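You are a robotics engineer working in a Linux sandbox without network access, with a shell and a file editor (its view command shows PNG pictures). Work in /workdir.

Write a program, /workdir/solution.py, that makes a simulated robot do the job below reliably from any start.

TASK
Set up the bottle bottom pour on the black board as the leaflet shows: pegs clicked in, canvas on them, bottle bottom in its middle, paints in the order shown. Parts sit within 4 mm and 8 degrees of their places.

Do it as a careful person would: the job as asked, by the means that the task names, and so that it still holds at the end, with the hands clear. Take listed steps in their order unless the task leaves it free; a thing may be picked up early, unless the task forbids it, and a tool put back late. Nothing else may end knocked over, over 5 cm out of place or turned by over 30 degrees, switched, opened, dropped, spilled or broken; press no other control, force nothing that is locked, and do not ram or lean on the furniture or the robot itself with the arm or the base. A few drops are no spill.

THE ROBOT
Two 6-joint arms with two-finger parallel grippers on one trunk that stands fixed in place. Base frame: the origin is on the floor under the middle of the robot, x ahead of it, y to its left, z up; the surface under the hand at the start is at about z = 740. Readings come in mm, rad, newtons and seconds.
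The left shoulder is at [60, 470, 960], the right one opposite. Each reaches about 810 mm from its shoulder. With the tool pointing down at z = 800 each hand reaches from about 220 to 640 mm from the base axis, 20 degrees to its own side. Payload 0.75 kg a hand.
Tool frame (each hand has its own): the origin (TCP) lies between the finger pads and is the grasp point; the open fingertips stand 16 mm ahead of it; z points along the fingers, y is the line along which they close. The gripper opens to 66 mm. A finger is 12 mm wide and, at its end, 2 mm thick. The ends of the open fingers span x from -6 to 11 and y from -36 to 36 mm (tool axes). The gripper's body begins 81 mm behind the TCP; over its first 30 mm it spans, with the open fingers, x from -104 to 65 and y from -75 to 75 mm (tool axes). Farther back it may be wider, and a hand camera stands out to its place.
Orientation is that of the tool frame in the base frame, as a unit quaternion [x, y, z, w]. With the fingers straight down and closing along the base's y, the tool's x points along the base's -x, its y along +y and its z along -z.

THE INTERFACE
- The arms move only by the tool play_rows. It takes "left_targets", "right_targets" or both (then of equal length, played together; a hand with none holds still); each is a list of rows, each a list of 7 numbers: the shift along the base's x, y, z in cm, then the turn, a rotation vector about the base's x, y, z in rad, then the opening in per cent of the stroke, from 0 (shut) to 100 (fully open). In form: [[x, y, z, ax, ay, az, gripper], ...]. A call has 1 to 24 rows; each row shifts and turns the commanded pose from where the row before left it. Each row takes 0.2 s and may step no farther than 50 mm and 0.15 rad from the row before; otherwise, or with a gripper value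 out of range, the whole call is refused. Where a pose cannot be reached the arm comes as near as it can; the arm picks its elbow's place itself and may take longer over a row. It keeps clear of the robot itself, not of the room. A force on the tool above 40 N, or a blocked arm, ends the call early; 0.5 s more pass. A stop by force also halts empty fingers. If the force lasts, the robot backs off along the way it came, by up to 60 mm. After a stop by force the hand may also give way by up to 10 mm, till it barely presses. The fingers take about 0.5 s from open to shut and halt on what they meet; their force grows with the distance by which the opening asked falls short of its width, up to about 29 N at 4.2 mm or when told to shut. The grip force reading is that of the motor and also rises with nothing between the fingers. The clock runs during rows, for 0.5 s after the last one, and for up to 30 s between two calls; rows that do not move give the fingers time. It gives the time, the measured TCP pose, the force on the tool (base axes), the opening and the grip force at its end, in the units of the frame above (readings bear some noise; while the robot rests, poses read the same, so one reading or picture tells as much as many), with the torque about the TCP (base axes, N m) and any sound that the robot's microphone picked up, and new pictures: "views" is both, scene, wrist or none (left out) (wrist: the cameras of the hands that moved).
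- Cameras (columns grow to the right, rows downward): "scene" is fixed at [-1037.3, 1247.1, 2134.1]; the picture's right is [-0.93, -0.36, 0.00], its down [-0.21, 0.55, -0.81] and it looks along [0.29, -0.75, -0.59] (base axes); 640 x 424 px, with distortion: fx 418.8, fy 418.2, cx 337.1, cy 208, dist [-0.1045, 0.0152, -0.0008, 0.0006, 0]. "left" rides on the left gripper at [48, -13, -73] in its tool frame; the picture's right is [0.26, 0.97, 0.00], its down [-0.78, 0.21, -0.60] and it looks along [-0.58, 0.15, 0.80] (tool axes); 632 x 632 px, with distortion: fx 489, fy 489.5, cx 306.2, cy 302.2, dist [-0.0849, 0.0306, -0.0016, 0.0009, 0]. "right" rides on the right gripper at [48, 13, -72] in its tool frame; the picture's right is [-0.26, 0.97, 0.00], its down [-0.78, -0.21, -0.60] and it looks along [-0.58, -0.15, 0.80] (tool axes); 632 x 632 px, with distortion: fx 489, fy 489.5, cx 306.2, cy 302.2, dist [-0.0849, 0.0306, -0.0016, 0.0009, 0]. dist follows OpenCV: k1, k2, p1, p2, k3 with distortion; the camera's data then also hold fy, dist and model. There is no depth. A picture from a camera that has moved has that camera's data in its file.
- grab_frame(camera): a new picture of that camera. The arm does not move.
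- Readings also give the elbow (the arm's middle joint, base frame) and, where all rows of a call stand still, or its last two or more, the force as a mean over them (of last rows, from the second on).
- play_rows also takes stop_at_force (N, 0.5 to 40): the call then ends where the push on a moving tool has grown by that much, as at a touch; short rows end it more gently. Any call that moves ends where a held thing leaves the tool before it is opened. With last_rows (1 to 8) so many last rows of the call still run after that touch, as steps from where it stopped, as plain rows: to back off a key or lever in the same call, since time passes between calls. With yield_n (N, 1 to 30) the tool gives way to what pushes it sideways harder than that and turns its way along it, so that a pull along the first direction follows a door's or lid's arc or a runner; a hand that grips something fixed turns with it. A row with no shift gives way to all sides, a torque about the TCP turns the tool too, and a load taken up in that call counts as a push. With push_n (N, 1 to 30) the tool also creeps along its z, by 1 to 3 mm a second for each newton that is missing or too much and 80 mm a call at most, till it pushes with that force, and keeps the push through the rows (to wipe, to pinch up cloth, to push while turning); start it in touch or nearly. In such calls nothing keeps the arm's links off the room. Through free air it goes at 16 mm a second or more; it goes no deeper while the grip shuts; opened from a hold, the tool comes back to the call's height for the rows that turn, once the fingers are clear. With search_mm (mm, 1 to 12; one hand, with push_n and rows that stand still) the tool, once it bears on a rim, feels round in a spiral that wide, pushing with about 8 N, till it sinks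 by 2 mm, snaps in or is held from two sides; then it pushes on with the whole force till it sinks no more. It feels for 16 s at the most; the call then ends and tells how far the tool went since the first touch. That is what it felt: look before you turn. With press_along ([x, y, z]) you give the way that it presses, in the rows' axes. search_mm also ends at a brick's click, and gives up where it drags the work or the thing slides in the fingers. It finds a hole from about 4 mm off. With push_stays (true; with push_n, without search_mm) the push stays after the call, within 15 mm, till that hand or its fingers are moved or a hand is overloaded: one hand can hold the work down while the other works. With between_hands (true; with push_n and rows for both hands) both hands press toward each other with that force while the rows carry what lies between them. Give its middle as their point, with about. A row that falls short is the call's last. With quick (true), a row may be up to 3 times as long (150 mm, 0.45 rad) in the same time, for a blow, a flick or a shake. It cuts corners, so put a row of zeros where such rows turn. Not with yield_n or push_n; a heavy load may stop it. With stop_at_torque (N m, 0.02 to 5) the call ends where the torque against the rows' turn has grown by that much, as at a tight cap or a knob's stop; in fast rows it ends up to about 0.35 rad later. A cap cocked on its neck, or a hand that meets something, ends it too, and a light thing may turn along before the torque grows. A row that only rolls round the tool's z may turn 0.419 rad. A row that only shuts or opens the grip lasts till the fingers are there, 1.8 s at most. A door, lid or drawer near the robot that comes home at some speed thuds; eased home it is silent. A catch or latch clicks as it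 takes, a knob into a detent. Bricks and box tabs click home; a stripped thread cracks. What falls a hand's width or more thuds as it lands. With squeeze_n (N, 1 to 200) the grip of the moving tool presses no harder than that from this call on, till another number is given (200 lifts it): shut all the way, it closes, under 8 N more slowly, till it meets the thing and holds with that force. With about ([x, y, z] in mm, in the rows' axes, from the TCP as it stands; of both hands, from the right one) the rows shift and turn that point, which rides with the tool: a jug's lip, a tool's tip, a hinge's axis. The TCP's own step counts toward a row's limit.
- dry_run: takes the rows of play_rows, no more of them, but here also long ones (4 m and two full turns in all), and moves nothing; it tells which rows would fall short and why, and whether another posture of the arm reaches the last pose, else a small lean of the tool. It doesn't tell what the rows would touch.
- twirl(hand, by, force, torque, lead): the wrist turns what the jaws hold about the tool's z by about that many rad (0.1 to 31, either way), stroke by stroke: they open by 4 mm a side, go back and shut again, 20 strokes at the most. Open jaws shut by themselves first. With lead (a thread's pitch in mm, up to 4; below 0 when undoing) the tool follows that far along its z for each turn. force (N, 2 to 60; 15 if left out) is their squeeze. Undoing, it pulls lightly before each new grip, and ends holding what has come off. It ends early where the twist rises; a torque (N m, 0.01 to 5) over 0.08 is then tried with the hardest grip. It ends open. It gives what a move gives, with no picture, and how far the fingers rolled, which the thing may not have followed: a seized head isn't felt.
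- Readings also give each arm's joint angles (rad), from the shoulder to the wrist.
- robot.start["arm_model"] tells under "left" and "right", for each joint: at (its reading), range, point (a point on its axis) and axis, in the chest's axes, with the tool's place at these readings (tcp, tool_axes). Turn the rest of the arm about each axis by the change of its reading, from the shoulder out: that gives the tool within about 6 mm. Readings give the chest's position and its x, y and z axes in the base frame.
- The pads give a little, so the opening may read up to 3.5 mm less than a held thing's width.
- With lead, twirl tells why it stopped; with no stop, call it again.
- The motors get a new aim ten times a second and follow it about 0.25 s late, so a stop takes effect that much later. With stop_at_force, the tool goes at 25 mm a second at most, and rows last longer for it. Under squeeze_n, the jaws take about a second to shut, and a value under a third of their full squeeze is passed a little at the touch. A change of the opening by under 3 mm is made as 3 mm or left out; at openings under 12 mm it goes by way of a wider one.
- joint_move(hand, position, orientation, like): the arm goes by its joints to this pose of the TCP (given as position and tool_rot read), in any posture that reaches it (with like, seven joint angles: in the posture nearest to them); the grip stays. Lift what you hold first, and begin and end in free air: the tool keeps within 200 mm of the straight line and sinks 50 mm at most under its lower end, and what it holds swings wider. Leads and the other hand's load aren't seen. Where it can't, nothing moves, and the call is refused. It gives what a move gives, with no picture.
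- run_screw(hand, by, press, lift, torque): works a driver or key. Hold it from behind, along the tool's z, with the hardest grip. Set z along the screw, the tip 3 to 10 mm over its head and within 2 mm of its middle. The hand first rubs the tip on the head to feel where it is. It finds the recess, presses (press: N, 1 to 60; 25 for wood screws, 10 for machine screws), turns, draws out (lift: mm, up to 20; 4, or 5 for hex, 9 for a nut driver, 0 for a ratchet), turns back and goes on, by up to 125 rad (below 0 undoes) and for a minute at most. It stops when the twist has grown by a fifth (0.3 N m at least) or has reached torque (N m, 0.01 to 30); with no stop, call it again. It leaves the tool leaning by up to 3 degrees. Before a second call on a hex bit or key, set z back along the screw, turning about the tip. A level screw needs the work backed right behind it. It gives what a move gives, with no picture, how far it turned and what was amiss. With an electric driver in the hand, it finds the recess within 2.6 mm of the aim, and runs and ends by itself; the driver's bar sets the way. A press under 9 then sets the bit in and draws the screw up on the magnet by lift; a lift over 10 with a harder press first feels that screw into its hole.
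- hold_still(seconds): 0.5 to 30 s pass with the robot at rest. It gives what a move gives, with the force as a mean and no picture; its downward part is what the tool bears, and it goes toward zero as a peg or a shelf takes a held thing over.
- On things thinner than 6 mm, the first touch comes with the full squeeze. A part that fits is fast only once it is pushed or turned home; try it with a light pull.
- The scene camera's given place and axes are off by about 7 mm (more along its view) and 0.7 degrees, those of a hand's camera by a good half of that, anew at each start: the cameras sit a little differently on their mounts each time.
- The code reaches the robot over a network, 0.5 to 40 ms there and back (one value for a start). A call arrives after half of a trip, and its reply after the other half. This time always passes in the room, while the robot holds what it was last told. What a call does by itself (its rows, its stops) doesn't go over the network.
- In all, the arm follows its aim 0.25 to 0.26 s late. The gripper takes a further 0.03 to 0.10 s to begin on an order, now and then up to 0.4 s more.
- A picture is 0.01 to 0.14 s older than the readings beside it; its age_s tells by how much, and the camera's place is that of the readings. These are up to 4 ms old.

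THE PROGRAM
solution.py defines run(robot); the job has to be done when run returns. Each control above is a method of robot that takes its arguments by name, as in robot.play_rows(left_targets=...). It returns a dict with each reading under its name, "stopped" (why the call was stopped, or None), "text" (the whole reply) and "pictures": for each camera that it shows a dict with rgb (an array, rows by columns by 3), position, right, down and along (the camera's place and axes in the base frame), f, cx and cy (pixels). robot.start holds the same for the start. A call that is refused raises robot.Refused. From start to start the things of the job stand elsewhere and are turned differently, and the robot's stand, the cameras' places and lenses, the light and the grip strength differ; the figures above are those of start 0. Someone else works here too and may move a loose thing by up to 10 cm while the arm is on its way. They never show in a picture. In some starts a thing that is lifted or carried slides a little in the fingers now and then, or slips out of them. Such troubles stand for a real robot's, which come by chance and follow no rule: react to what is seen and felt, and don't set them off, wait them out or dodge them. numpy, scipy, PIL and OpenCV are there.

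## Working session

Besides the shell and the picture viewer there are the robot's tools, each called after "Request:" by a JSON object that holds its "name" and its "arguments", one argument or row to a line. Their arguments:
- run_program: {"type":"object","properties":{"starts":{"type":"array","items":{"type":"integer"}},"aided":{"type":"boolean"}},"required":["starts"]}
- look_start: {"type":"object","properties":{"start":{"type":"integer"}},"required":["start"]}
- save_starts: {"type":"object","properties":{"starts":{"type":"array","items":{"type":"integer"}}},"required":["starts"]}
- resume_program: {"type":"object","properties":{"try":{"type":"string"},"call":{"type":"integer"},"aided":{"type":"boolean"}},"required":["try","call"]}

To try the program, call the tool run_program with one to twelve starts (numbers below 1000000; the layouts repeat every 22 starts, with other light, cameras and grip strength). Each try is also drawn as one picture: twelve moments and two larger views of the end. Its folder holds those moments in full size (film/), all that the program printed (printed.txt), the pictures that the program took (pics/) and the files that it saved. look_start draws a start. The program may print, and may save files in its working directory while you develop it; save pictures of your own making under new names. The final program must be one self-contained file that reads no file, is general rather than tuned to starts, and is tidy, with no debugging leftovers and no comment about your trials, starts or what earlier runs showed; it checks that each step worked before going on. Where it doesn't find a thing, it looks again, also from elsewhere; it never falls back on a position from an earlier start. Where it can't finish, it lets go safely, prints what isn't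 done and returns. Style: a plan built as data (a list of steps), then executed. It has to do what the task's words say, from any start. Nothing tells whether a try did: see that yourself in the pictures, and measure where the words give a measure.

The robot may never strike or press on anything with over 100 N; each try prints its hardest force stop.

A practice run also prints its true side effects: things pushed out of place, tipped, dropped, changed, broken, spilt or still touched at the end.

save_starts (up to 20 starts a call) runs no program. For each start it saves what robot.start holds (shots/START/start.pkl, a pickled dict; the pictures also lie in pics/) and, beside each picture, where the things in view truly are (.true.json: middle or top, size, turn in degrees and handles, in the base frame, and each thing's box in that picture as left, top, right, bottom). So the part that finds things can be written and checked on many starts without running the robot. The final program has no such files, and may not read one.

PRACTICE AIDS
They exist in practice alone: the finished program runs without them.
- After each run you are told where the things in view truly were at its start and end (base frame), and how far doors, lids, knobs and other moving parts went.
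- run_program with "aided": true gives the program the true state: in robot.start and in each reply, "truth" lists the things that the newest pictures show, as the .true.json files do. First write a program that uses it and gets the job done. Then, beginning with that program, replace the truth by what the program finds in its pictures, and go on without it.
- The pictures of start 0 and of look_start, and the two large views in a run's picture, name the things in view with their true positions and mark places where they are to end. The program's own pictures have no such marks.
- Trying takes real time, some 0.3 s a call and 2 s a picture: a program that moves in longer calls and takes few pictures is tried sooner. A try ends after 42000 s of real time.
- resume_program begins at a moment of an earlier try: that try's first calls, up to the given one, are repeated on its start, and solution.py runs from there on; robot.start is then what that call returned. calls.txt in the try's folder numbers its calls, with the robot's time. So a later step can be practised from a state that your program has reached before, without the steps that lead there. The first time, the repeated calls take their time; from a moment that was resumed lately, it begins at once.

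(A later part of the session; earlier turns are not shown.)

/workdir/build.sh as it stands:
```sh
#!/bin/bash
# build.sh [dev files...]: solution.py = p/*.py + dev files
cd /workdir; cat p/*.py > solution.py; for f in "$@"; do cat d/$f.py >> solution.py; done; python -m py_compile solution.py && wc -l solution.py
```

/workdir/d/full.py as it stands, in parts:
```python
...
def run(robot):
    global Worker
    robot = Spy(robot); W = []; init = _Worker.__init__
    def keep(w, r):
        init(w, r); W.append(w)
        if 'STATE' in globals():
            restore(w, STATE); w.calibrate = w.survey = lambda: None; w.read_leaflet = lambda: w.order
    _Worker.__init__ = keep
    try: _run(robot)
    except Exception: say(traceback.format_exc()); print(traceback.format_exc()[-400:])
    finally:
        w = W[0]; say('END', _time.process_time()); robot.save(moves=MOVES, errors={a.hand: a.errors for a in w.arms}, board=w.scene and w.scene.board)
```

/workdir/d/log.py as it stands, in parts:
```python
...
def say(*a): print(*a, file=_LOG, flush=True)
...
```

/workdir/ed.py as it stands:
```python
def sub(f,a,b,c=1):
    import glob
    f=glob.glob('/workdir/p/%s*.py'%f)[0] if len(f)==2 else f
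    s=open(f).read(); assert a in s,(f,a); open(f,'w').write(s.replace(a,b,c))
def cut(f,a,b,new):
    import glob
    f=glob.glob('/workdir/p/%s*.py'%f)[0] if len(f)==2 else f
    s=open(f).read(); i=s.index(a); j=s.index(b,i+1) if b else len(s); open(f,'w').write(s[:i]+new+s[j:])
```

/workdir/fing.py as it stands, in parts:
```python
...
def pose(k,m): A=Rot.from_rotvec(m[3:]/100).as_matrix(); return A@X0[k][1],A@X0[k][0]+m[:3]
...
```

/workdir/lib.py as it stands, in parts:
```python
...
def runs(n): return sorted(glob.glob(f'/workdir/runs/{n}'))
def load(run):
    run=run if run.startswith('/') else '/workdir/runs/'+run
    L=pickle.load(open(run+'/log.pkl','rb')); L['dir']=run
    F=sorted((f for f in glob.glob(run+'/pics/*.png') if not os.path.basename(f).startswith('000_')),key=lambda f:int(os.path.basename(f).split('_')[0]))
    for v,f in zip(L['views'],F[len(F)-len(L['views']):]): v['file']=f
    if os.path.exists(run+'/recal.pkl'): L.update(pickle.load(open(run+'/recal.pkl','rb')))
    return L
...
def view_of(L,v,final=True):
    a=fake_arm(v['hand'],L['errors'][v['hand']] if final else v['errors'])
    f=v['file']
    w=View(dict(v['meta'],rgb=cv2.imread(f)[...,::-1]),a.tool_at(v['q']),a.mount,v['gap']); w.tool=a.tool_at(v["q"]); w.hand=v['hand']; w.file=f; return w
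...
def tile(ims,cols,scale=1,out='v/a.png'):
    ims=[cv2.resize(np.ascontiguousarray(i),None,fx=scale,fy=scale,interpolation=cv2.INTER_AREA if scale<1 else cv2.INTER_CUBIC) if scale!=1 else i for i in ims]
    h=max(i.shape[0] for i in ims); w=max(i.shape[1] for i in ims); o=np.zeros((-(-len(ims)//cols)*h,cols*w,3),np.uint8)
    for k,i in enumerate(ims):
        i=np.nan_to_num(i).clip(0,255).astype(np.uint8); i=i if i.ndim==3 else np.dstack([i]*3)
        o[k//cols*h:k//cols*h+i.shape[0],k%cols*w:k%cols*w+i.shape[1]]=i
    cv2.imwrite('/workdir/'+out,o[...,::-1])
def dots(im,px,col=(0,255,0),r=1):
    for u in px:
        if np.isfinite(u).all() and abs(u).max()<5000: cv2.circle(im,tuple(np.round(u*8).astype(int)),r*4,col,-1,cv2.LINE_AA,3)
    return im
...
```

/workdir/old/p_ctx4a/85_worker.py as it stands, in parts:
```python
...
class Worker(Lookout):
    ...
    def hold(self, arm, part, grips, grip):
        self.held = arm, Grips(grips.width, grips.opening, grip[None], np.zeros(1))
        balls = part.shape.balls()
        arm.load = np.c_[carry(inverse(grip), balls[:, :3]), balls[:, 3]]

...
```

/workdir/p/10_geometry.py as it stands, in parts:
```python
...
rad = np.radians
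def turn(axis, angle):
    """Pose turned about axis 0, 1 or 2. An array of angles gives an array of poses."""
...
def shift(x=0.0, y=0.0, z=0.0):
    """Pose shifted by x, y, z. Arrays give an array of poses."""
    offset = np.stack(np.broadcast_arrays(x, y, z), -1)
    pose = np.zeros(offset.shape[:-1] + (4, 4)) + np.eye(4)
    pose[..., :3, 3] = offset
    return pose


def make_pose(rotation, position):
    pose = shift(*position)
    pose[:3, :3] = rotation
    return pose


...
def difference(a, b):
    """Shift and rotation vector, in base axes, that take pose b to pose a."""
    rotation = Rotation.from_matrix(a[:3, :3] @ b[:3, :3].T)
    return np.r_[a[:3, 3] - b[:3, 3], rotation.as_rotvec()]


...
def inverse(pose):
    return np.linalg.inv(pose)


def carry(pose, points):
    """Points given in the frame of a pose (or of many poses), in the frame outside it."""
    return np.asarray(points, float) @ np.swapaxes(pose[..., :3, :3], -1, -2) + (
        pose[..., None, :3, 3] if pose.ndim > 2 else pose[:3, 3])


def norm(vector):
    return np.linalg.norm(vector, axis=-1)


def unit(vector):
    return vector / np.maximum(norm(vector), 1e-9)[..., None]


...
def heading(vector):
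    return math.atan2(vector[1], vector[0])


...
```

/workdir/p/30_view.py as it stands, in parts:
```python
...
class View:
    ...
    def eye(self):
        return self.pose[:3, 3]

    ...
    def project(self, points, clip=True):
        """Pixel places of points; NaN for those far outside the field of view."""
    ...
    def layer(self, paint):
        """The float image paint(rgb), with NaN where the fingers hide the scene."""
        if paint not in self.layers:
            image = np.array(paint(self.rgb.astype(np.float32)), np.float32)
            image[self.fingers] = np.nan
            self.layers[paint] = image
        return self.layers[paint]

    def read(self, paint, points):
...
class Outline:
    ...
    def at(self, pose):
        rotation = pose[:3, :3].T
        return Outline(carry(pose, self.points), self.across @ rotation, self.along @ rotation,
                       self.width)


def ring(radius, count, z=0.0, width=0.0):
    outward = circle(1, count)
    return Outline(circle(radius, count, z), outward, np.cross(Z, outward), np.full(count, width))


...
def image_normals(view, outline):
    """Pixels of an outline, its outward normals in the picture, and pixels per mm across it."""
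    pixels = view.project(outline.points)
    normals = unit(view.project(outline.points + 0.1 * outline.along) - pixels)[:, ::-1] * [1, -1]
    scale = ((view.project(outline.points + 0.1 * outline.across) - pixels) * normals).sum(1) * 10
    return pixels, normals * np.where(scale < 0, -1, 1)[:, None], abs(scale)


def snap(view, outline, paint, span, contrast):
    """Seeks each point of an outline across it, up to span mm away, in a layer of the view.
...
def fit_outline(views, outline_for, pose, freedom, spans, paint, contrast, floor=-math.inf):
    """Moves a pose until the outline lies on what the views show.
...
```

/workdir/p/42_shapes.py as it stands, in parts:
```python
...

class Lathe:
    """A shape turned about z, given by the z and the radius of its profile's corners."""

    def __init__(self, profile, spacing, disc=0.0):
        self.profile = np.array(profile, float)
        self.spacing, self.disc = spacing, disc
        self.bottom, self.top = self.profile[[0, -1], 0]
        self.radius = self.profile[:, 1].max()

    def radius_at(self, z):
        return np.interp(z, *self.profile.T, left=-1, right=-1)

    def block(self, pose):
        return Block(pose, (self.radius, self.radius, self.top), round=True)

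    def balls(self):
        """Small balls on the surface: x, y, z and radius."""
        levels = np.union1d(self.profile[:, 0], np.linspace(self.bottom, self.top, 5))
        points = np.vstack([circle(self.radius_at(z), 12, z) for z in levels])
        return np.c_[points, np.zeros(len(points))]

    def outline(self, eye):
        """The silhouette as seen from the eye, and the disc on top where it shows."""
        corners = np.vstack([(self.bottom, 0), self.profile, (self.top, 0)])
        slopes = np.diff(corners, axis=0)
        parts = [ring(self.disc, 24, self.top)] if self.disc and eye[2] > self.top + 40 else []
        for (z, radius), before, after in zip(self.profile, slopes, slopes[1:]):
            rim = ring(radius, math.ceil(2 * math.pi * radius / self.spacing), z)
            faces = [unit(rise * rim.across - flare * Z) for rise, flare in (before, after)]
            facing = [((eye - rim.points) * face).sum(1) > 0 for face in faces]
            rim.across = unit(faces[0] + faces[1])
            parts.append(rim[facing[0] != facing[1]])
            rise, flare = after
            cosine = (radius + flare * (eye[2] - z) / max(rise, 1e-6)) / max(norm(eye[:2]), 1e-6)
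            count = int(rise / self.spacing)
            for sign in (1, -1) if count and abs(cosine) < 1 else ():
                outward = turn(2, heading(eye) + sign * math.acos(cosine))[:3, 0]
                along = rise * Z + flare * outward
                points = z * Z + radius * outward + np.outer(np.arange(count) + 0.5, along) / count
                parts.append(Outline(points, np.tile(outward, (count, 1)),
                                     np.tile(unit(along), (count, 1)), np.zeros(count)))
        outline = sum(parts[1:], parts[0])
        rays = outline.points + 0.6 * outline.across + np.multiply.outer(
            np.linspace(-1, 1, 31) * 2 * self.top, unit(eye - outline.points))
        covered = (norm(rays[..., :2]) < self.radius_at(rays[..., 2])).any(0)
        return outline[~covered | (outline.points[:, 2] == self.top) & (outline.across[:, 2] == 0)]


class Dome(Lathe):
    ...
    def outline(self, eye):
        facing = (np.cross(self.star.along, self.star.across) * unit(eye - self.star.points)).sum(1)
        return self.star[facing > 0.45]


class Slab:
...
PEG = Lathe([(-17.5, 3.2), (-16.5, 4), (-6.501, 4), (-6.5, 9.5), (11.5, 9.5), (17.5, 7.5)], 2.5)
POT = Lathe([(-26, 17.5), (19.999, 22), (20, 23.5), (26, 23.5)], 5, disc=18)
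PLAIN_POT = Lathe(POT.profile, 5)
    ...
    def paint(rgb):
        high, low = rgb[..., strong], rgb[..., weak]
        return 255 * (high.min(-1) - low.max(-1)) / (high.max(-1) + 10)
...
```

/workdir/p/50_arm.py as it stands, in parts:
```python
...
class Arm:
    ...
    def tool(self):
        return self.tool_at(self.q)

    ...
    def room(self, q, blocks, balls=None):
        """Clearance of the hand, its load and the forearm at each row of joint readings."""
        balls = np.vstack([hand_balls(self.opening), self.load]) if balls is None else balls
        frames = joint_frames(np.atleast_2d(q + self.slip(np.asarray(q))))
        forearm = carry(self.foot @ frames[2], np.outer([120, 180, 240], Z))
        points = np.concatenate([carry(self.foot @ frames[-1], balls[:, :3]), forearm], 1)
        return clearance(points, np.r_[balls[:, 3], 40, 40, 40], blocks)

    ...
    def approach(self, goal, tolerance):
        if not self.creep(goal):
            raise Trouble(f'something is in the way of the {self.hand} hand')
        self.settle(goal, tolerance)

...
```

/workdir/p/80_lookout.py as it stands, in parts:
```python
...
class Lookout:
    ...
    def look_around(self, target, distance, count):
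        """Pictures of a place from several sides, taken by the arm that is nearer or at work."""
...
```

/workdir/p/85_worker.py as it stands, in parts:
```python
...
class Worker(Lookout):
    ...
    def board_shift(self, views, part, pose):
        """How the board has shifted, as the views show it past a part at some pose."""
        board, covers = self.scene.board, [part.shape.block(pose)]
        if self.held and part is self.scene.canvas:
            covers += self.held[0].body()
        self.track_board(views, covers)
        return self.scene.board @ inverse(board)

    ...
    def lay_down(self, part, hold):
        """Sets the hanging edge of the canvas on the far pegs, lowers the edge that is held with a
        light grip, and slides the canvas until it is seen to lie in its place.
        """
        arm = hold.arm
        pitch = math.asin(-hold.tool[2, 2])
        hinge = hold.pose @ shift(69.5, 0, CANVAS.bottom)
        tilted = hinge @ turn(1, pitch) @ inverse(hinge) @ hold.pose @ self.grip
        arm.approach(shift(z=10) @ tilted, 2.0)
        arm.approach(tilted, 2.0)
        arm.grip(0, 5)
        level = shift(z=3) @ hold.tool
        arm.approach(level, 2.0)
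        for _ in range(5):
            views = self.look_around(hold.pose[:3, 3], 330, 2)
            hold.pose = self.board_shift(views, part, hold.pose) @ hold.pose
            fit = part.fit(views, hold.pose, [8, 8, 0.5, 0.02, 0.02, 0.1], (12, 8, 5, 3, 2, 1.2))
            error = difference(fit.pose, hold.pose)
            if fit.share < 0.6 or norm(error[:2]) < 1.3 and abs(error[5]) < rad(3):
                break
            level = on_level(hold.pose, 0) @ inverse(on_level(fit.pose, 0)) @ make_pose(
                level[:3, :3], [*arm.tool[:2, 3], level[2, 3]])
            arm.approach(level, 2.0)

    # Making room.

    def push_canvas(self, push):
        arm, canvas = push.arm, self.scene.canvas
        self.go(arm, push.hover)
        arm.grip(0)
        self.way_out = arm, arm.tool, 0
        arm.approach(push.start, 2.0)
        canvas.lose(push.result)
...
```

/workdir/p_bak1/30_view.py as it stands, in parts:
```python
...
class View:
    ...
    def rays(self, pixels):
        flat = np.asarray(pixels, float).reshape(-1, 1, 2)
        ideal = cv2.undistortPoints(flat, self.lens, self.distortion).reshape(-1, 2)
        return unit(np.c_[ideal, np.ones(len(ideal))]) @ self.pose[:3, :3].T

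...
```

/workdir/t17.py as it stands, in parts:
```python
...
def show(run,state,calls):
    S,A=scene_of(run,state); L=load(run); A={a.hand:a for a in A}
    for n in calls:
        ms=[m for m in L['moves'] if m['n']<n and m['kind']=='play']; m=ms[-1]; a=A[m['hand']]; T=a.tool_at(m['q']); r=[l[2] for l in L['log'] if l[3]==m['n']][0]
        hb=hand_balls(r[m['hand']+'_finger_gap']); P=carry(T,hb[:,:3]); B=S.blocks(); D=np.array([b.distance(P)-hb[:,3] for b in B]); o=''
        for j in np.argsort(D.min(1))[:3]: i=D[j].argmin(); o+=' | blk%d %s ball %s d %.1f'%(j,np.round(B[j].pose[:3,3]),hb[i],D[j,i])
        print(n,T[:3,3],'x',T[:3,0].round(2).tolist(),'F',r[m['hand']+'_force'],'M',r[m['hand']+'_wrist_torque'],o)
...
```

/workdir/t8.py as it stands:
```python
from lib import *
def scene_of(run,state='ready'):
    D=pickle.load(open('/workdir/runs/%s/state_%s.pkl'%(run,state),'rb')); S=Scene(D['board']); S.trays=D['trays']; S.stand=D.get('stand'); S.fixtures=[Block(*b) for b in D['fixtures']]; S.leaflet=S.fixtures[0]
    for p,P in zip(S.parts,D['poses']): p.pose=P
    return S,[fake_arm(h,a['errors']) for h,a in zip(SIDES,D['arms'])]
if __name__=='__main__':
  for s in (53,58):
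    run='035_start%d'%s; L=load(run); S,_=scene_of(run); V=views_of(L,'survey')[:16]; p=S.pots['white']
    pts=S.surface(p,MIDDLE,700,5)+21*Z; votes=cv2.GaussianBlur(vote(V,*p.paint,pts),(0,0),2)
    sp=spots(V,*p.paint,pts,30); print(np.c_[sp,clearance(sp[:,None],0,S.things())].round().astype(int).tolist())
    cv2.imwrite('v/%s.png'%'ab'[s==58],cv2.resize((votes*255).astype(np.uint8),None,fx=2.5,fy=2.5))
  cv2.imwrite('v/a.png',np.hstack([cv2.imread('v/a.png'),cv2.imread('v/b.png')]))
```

View /workdir/v/a.png

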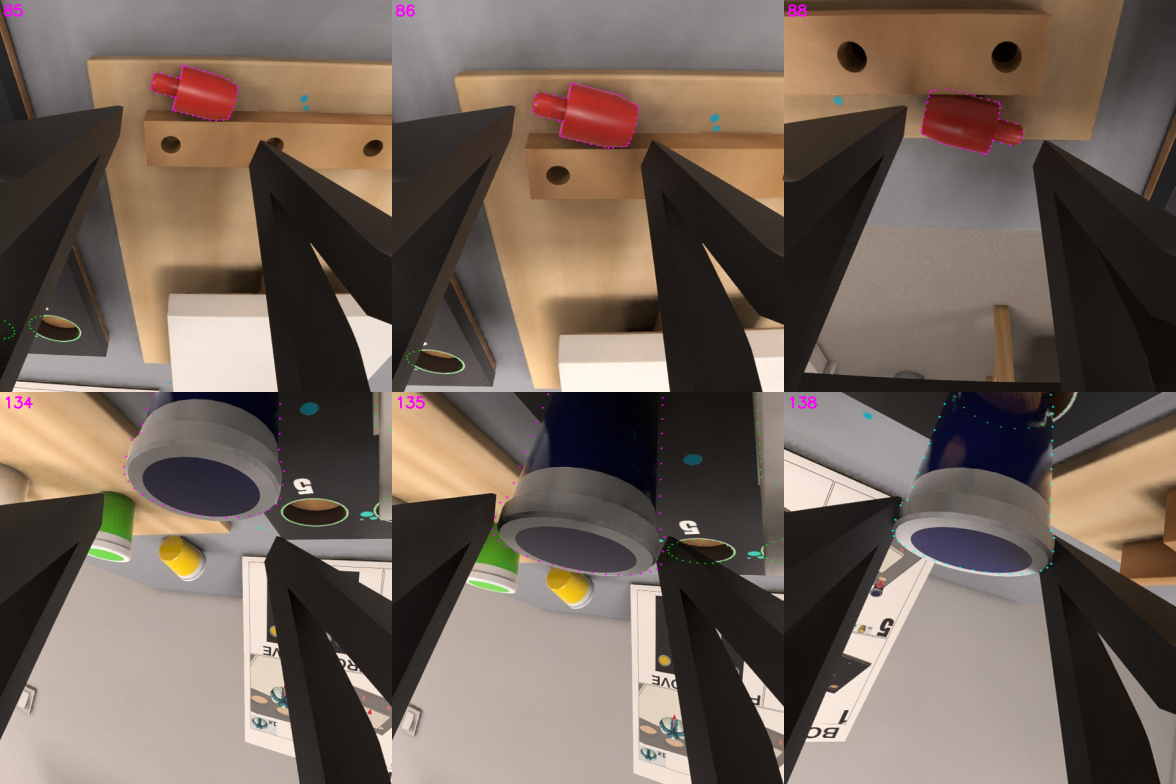

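```bash
cd /workdir && cat > t26.py <<'E'
from lib import *
D=[]
for r in runs('042_start*'):
    if not os.path.exists(r+'/log.pkl'): continue
    L=load(r)
    for k,v in enumerate(L['views']):
        for key in ('held','part'):
            if key in v and 'paint' in v[key][0]:
                w=view_of(L,v,False); P=w.tool@v[key][1] if key=='held' else v[key][1]
                e=carry(inverse(P),w.eye)
                if norm(e)<150: D.append((v[key][0],dict(v),P,e,os.path.basename(r),k))
pickle.dump(D,open('potviews.pkl','wb')); print(len(D))
el=np.array([np.degrees(math.atan2(d[3][2]-26,norm(d[3][:2]))) for d in D]); print(np.histogram(el,np.arange(-30,91,10)))
ims=[]
for name in ('navy','green','white'):
  for lo in (0,15):
    c=[d for d,a in zip(D,el) if name in d[0] and lo<a<lo+15 and 'held' in d[1]] or [d for d,a in zip(D,el) if name in d[0] and a<45]
    d=c[len(c)//2]; w=view_of(None,d[1],False); P=d[2]@turn(2,heading(d[3]))@turn(2,math.pi/2)@turn(0,math.pi/2)
    o=POT.outline(d[3]).at(d[2]); px=w.project(o.points); m=np.nanmean(w.project(carry(d[2],[[0,0,12]])),0)
    M=np.array([[1.6,0,210-1.6*m[0]],[0,1.6,200-1.6*m[1]]]); im=cv2.warpAffine(np.ascontiguousarray(w.rgb),M,(420,400),flags=cv2.INTER_CUBIC); dots(im,px*1.6+M[:,2],(255,0,255),2); ims.append(np.ascontiguousarray(im[::-1,::-1]))
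tile(ims,3,1)
E
python t26.py
```

```text
475
(array([10, 22, 23, 55, 86, 88, 56, 61, 35, 10,  0,  0]), array([-30, -20, -10,   0,  10,  20,  30,  40,  50,  60,  70,  80,  90]))
```

View /workdir/v/a.png

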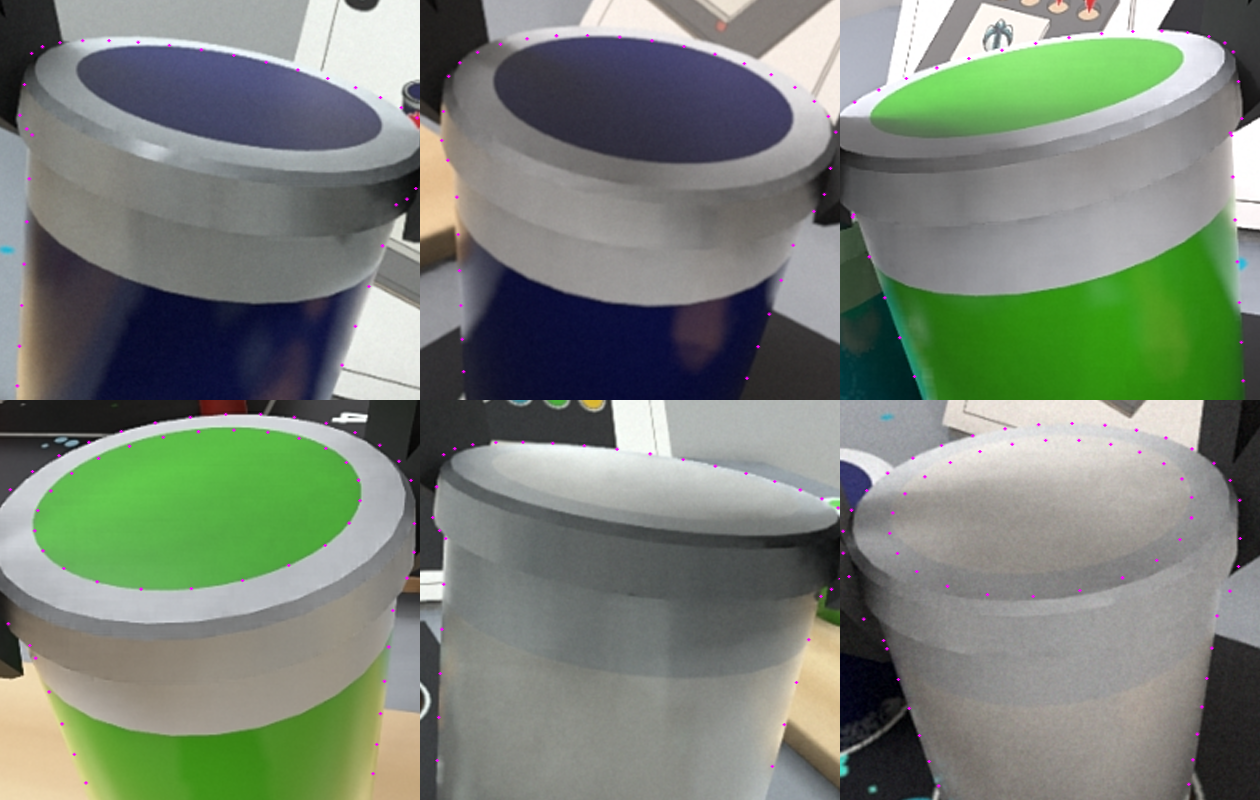

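```bash
cd /workdir && python - <<'E'
from ed import *
cut('42','class Lathe:','    def radius_at(','''class Lathe:
    """A shape turned about z, given by the z and the radius of its profile's corners.

    It may have a coloured disc of some radius on top, and a change of colour at a level of its side.
    """

    def __init__(self, profile, spacing, disc=None, level=None):
        self.profile = np.array(profile, float)
        self.spacing, self.disc, self.level = spacing, disc, level
        self.bottom, self.top = self.profile[[0, -1], 0]
        self.radius = self.profile[:, 1].max()

''')
sub('42','''        """The silhouette as seen from the eye, and the disc on top where it shows."""
''','''        """The silhouette as seen from the eye, and the borders of the colours where they show."""
''')
sub('42','''        slopes = np.diff(corners, axis=0)
        parts = [ring(self.disc, 24, self.top)] if self.disc and eye[2] > self.top + 40 else []
''','''        slopes, parts = np.diff(corners, axis=0), []
''')
sub('42','''        covered = (norm(rays[..., :2]) < self.radius_at(rays[..., 2])).any(0)
        return outline[~covered | (outline.points[:, 2] == self.top) & (outline.across[:, 2] == 0)]
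''','''        outline = outline[(norm(rays[..., :2]) >= self.radius_at(rays[..., 2])).all(0)]
        if self.disc and unit(eye - self.top * Z)[2] > 0.17:
            outline += ring(self.disc, 24, self.top)
        if self.level:
            band = ring(self.radius_at(self.level), 28, self.level)
            facing = (unit(eye - band.points) * band.across).sum(1) > 0.5
            band.across = 0 * band.across + Z
            outline += band[facing]
        return outline
''')
sub('42',"POT = Lathe([(-26, 17.5), (19.999, 22), (20, 23.5), (26, 23.5)], 5, disc=18)","POT = Lathe([(-26, 17.5), (19.999, 22), (20, 23.5), (25, 23.5), (26, 22.5)], 5, disc=18, level=13)")
E
cat > t27.py <<'E'
from lib import *
D=pickle.load(open('potviews.pkl','rb')); D=[d for d in D if 'white' not in d[0]][::3]
V=[view_of(None,d[1],False) for d in D]
def test(prof,disc,level,show=True):
    S=Lathe(prof,5,disc,level); G={}; sh=[]
    for d,w in zip(D,V):
        f=fit_outline([w],S.outline,d[2],[3]*3+[0.1]*3,(4,3,2,1.2,1),colours,14); sh.append(f.share)
        o=S.outline(carry(inverse(f.pose),w.eye)); O=o.at(f.pose); k,px,n,c=snap(w,O,colours,1.2,14); p0,_,sc=image_normals(w,O)
        res=((px-p0[k])*n).sum(1)/np.maximum(sc[k],1.5)
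        for p,a,e in zip(o.points[k],o.across[k],res):
            g='disc' if norm(p[:2])<disc+.1 and p[2]>25 else 'level' if a[2]==1 else 'z%.0f r%.0f'%(p[2],norm(p[:2])) if p[2]>19.9 or p[2]<-25.9 else 'side%d'%(p[2]//16)
            G.setdefault(g,[]).append(e)
    print('share %.3f'%np.mean(sh),' | '.join('%s %d %.2f±%.2f'%(g,len(e),np.median(e),np.median(abs(e-np.median(e)))) for g,e in sorted(G.items()) if len(e)>30))
if __name__=='__main__':
  for lv in (None,11,12,13,14): test([(-26, 17.5), (19.999, 22), (20, 23.5), (25, 23.5), (26, 22.5)],18,lv)
  test([(-26, 17.5), (19.999, 22), (20, 23.5), (26, 23.5)],18,None)
E
python t27.py
```

```text
share 0.916 disc 1878 0.02±0.07 | side-1 558 0.17±0.13 | side-2 369 0.17±0.14 | side0 478 0.12±0.19 | side1 35 0.32±0.15 | z-26 r18 667 -0.08±0.13 | z20 r23 95 0.02±0.20 | z20 r24 226 0.03±0.08 | z22 r24 108 0.03±0.09 | z25 r23 149 -0.06±0.06 | z25 r24 441 -0.05±0.08 | z26 r22 978 -0.05±0.07 | z26 r23 154 -0.05±0.06
share 0.910 disc 1819 0.05±0.08 | level 561 0.20±0.10 | side-1 558 0.18±0.13 | side-2 366 0.14±0.15 | side0 476 0.16±0.16 | side1 37 0.36±0.18 | z-26 r18 663 -0.05±0.16 | z20 r23 95 0.02±0.27 | z20 r24 223 0.07±0.11 | z22 r24 106 0.03±0.09 | z25 r23 152 -0.06±0.06 | z25 r24 446 -0.04±0.09 | z26 r22 973 -0.06±0.08 | z26 r23 144 -0.04±0.06
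share 0.926 disc 1816 -0.01±0.09 | level 564 -0.14±0.13 | side-1 559 0.16±0.13 | side-2 364 0.16±0.14 | side0 476 0.10±0.18 | side1 36 0.29±0.17 | z-26 r18 665 -0.10±0.13 | z20 r23 93 -0.01±0.16 | z20 r24 227 -0.01±0.08 | z22 r23 33 0.02±0.13 | z22 r24 99 0.01±0.10 | z25 r23 151 -0.06±0.06 | z25 r24 438 -0.04±0.08 | z26 r22 980 -0.05±0.07 | z26 r23 156 -0.05±0.05
share 0.863 disc 1952 0.00±0.09 | level 557 -0.62±0.56 | side-1 562 0.17±0.13 | side-2 369 0.17±0.14 | side0 479 0.09±0.17 | side1 36 0.24±0.18 | z-26 r18 665 -0.11±0.15 | z20 r23 88 -0.01±0.19 | z20 r24 229 -0.02±0.09 | z22 r24 110 -0.01±0.11 | z25 r23 153 -0.07±0.06 | z25 r24 432 -0.05±0.08 | z26 r22 1000 -0.04±0.09 | z26 r23 159 -0.06±0.07
share 0.834 disc 2023 0.03±0.08 | level 307 -0.22±0.27 | side-1 565 0.18±0.15 | side-2 364 0.19±0.14 | side0 479 0.10±0.19 | side1 36 0.20±0.16 | z-26 r18 657 -0.10±0.15 | z20 r23 90 0.00±0.22 | z20 r24 228 0.00±0.09 | z22 r24 105 -0.00±0.10 | z25 r23 160 -0.06±0.06 | z25 r24 439 -0.04±0.09 | z26 r22 978 -0.05±0.09 | z26 r23 161 -0.07±0.08
share 0.872 disc 1857 0.13±0.19 | side-1 560 0.15±0.15 | side-2 368 0.15±0.15 | side0 482 0.13±0.18 | side1 36 0.40±0.13 | z-26 r18 666 -0.09±0.14 | z20 r23 91 0.04±0.15 | z20 r24 220 0.06±0.09 | z23 r24 111 0.08±0.09 | z26 r23 309 -0.23±0.19 | z26 r24 1430 -0.20±0.18
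```

```bash
cd /workdir && python - <<'E'
from ed import *
sub('42',"POT = Lathe([(-26, 17.5), (19.999, 22), (20, 23.5), (25, 23.5), (26, 22.5)], 5, disc=18, level=13)","POT = Lathe([(-26, 17.6), (19.999, 22.2), (20, 23.5), (25, 23.5), (26, 22.4)], 5, 18, 11.6)")
sub('42','''    It may have a coloured disc of some radius on top, and a change of colour at a level of its side.
''','''    It may have a coloured disc of some radius on top, and a side that changes colour at some level.
''')
cut('85','        level = shift(z=3) @ hold.tool','    # Making room.','''        level = shift(z=1.5) @ hold.tool
        arm.approach(level, 2.0)
        for _ in range(5):
            views = self.look_around(hold.pose[:3, 3], 330, 2)
            hold.pose = self.board_shift(views, part, hold.pose) @ hold.pose
            fit = part.fit(views, hold.pose, [8, 8, 2, 0.03, 0.03, 0.1], (12, 8, 5, 3, 2, 1.2))
            error = difference(fit.pose, hold.pose)
            point = carry(hold.pose @ inverse(fit.pose), arm.tool[:3, 3])
            aligned = norm(error[:2]) < 1.3 and abs(error[5]) < rad(3)
            if fit.share < 0.6 or aligned and arm.tool[2, 3] - point[2] < 1.5:
                break
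            level = make_pose((turn(2, -error[5]) @ level)[:3, :3], point - 0.5 * Z)
            arm.approach(level, 2.0)

''')
sub('30','''        """The float image paint(rgb), with NaN where the fingers hide the scene."""
        if paint not in self.layers:
            image = np.array(paint(self.rgb.astype(np.float32)), np.float32)
            image[self.fingers] = np.nan
            self.layers[paint] = image
        return self.layers[paint]
''','''        """The float image paint(rgb), with NaN where the fingers hide the scene."""
        if paint not in self.layers:
            image = np.array(paint(self.rgb.astype(np.float32)), np.float32)
            image[self.fingers] = np.nan
            self.layers = dict([*self.layers.items(), (paint, image)][-3:])
        return self.layers[paint]
''')
sub('/workdir/d/full.py',"say('END', _time.process_time())","import resource; say('END', _time.process_time(), 'MB', resource.getrusage(resource.RUSAGE_SELF).ru_maxrss // 1024)")
E
cat t1.py; cat t24.py
```

```text
from lib import *
names={'peg':'red peg','canvas':'small blank canvas','bottle':'small bottle bottom'}
def one(run):
    L=load(run); V=views_of(L,'survey')[:16]
    n=max(k for k,v in enumerate(L['views']) if v['tag']=='survey'); L2=dict(L,views=L['views'][:n+1]); T=truths(L2)
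    w=Lookout.__new__(Lookout); S=w.scene=Scene(L['board']); t0=time.time(); S.trays=find_trays(V); o=run[-2:]+' trays %d'%len(S.trays)
    t=[t for t in T if 'leaflet' in t['name']][0]; S.add_leaflet(shift(*t['at'][:2],740)@turn(2,t['yw'])@shift(0,-97,0))
    for p in S.parts:
        F=p.find(S,V,MIDDLE,700); n=names.get(p.name.split()[0],p.name+' pot')
        ghosts=[f.score for f in F if S.vacant(p,f.pose[:3,3]) and min(norm(t['at']-f.pose[:3,3]) for t in T if t['name']==n)>20]
        if ghosts: o+=' | %s ghost %.2f'%(p.name,max(ghosts))
        if not w.claim(p,F): o+=' | %s NONE'%p.name; continue
        f=min(F,key=lambda f:norm(f.pose[:2,3]-p.pose[:2,3])); t=min((t for t in T if t['name']==n),key=lambda t:norm(t['at']-p.pose[:3,3])); e=p.pose[:3,3]-t['at']; dt=np.degrees(lean(p.pose))-t['tilt']
        if norm(e[:2])>6 or abs(e[2])>2 or abs(dt)>7 or f.share<p.least_share+0.1 or ghosts: o+=' | %s %s dt %.0f share %.2f'%(p.name,e.round(1),dt,f.share)
    return o+' %.0fs'%(time.time()-t0)
R=sum([runs(a) for a in sys.argv[1:]],[]) or [r for r in surveys() if not r.endswith('33')]+runs('015_*')+runs('032_*')+runs('035_*')
for o in pmap(one,R): print(o)
"""tumbled search must not spoil ordinary poses"""
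from t8 import *
def one(run):
    run=os.path.basename(run); S,A=scene_of(run); L=load(run); V=views_of(L,'survey'); o=run[-2:]
    for p in S.pots.values():
        P=p.pose; p.lose(P); F=p.find(S,showing(V,P[:3,3],2),P[:3,3],50); p.pose=P
        if not F: o+=' %s none'%p.name[0]; continue
        f=best_fit(F); d=norm((f.pose-P)[:3,3]); a=np.degrees(np.arccos(np.clip(f.pose[:3,2]@P[:3,2],-1,1)))
        o+=' ok' if d<4 and a<10 else ' %s(%.0f) %.0fmm %.0fdeg'%(p.name[0],np.degrees(lean(P)),d,a)
    return o
if __name__=='__main__':
    for o in map(one,runs('036_*')+runs('038_start7[1-8]')): print(o,flush=True)
```

```bash
cd /workdir && mv runs/042_start87 runs/x042_start87; (time OMP_NUM_THREADS=1 timeout 570 python t1.py '042_*' '036_*') 2>&1 | cut -c1-260
```

```text
85 trays 2 19s
86 trays 2 | peg 4 [0.7 8.7 1.4] dt -11 share 0.67 | yellow paint [2.8 0.2 2.1] dt 0 share 0.98 22s
88 trays 2 18s
89 trays 2 24s
90 trays 2 18s
91 trays 2 19s
92 trays 2 20s
93 trays 2 18s
94 trays 2 | peg 2 ghost 0.52 | peg 2 [ 2.5  1.  -0.2] dt -0 share 0.99 | peg 3 ghost 0.52 | peg 3 [2.7 1.2 0.7] dt 1 share 0.90 | peg 4 ghost 0.52 | peg 4 [3.2 1.5 0.5] dt 1 share 0.79 22s
95 trays 2 19s
96 trays 2 16s
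61 trays 2 | navy paint [6.5 0.7 0. ] dt 0 share 0.87 | turquoise paint [ 6.2 -1.4  0.1] dt 1 share 0.90 | yellow paint [ 6.4  0.5 -0.1] dt -1 share 0.89 18s
62 trays 2 20s
63 trays 2 | peg 3 [-7.5  1.3  0.1] dt -6 share 0.64 19s
64 trays 2 | yellow paint [ 2.6 -0.9  2.1] dt 0 share 0.98 20s
65 trays 2 | canvas ghost 0.53 | canvas [-0.8 -0.2  0.4] dt 0 share 0.97 19s
66 trays 2 15s
67 trays 2 17s
68 trays 2 17s
69 trays 2 | peg 3 [-8.2 -7.3  1.1] dt -5 share 0.69 | peg 4 [-9.8  4.1  0.9] dt -3 share 0.61 17s
70 trays 2 18s
75 trays 2 19s
80 trays 2 17s

real	3m42.947s
user	7m13.106s
sys	0m1.811s
```

```bash
cd /workdir && OMP_NUM_THREADS=1 python t24.py | tr '\n' ';'; ./build.sh log trace full
```

```text
61 ok ok ok t none ok;62 ok ok ok ok ok;63 ok ok ok ok ok;64 ok ok ok ok ok;65 ok ok ok ok ok;66 ok ok ok ok ok;67 ok ok ok ok ok;68 n none ok ok ok ok;69 ok ok ok t none ok;70 ok ok ok ok ok;75 ok ok ok ok ok;80 ok ok ok ok ok;71 ok ok ok ok ok;72 ok ok ok ok ok;73 ok ok ok ok ok;74 n none ok ok ok ok;76 ok ok ok ok ok;77 n none ok ok ok ok;78 ok ok ok t none ok;2365 solution.py
```

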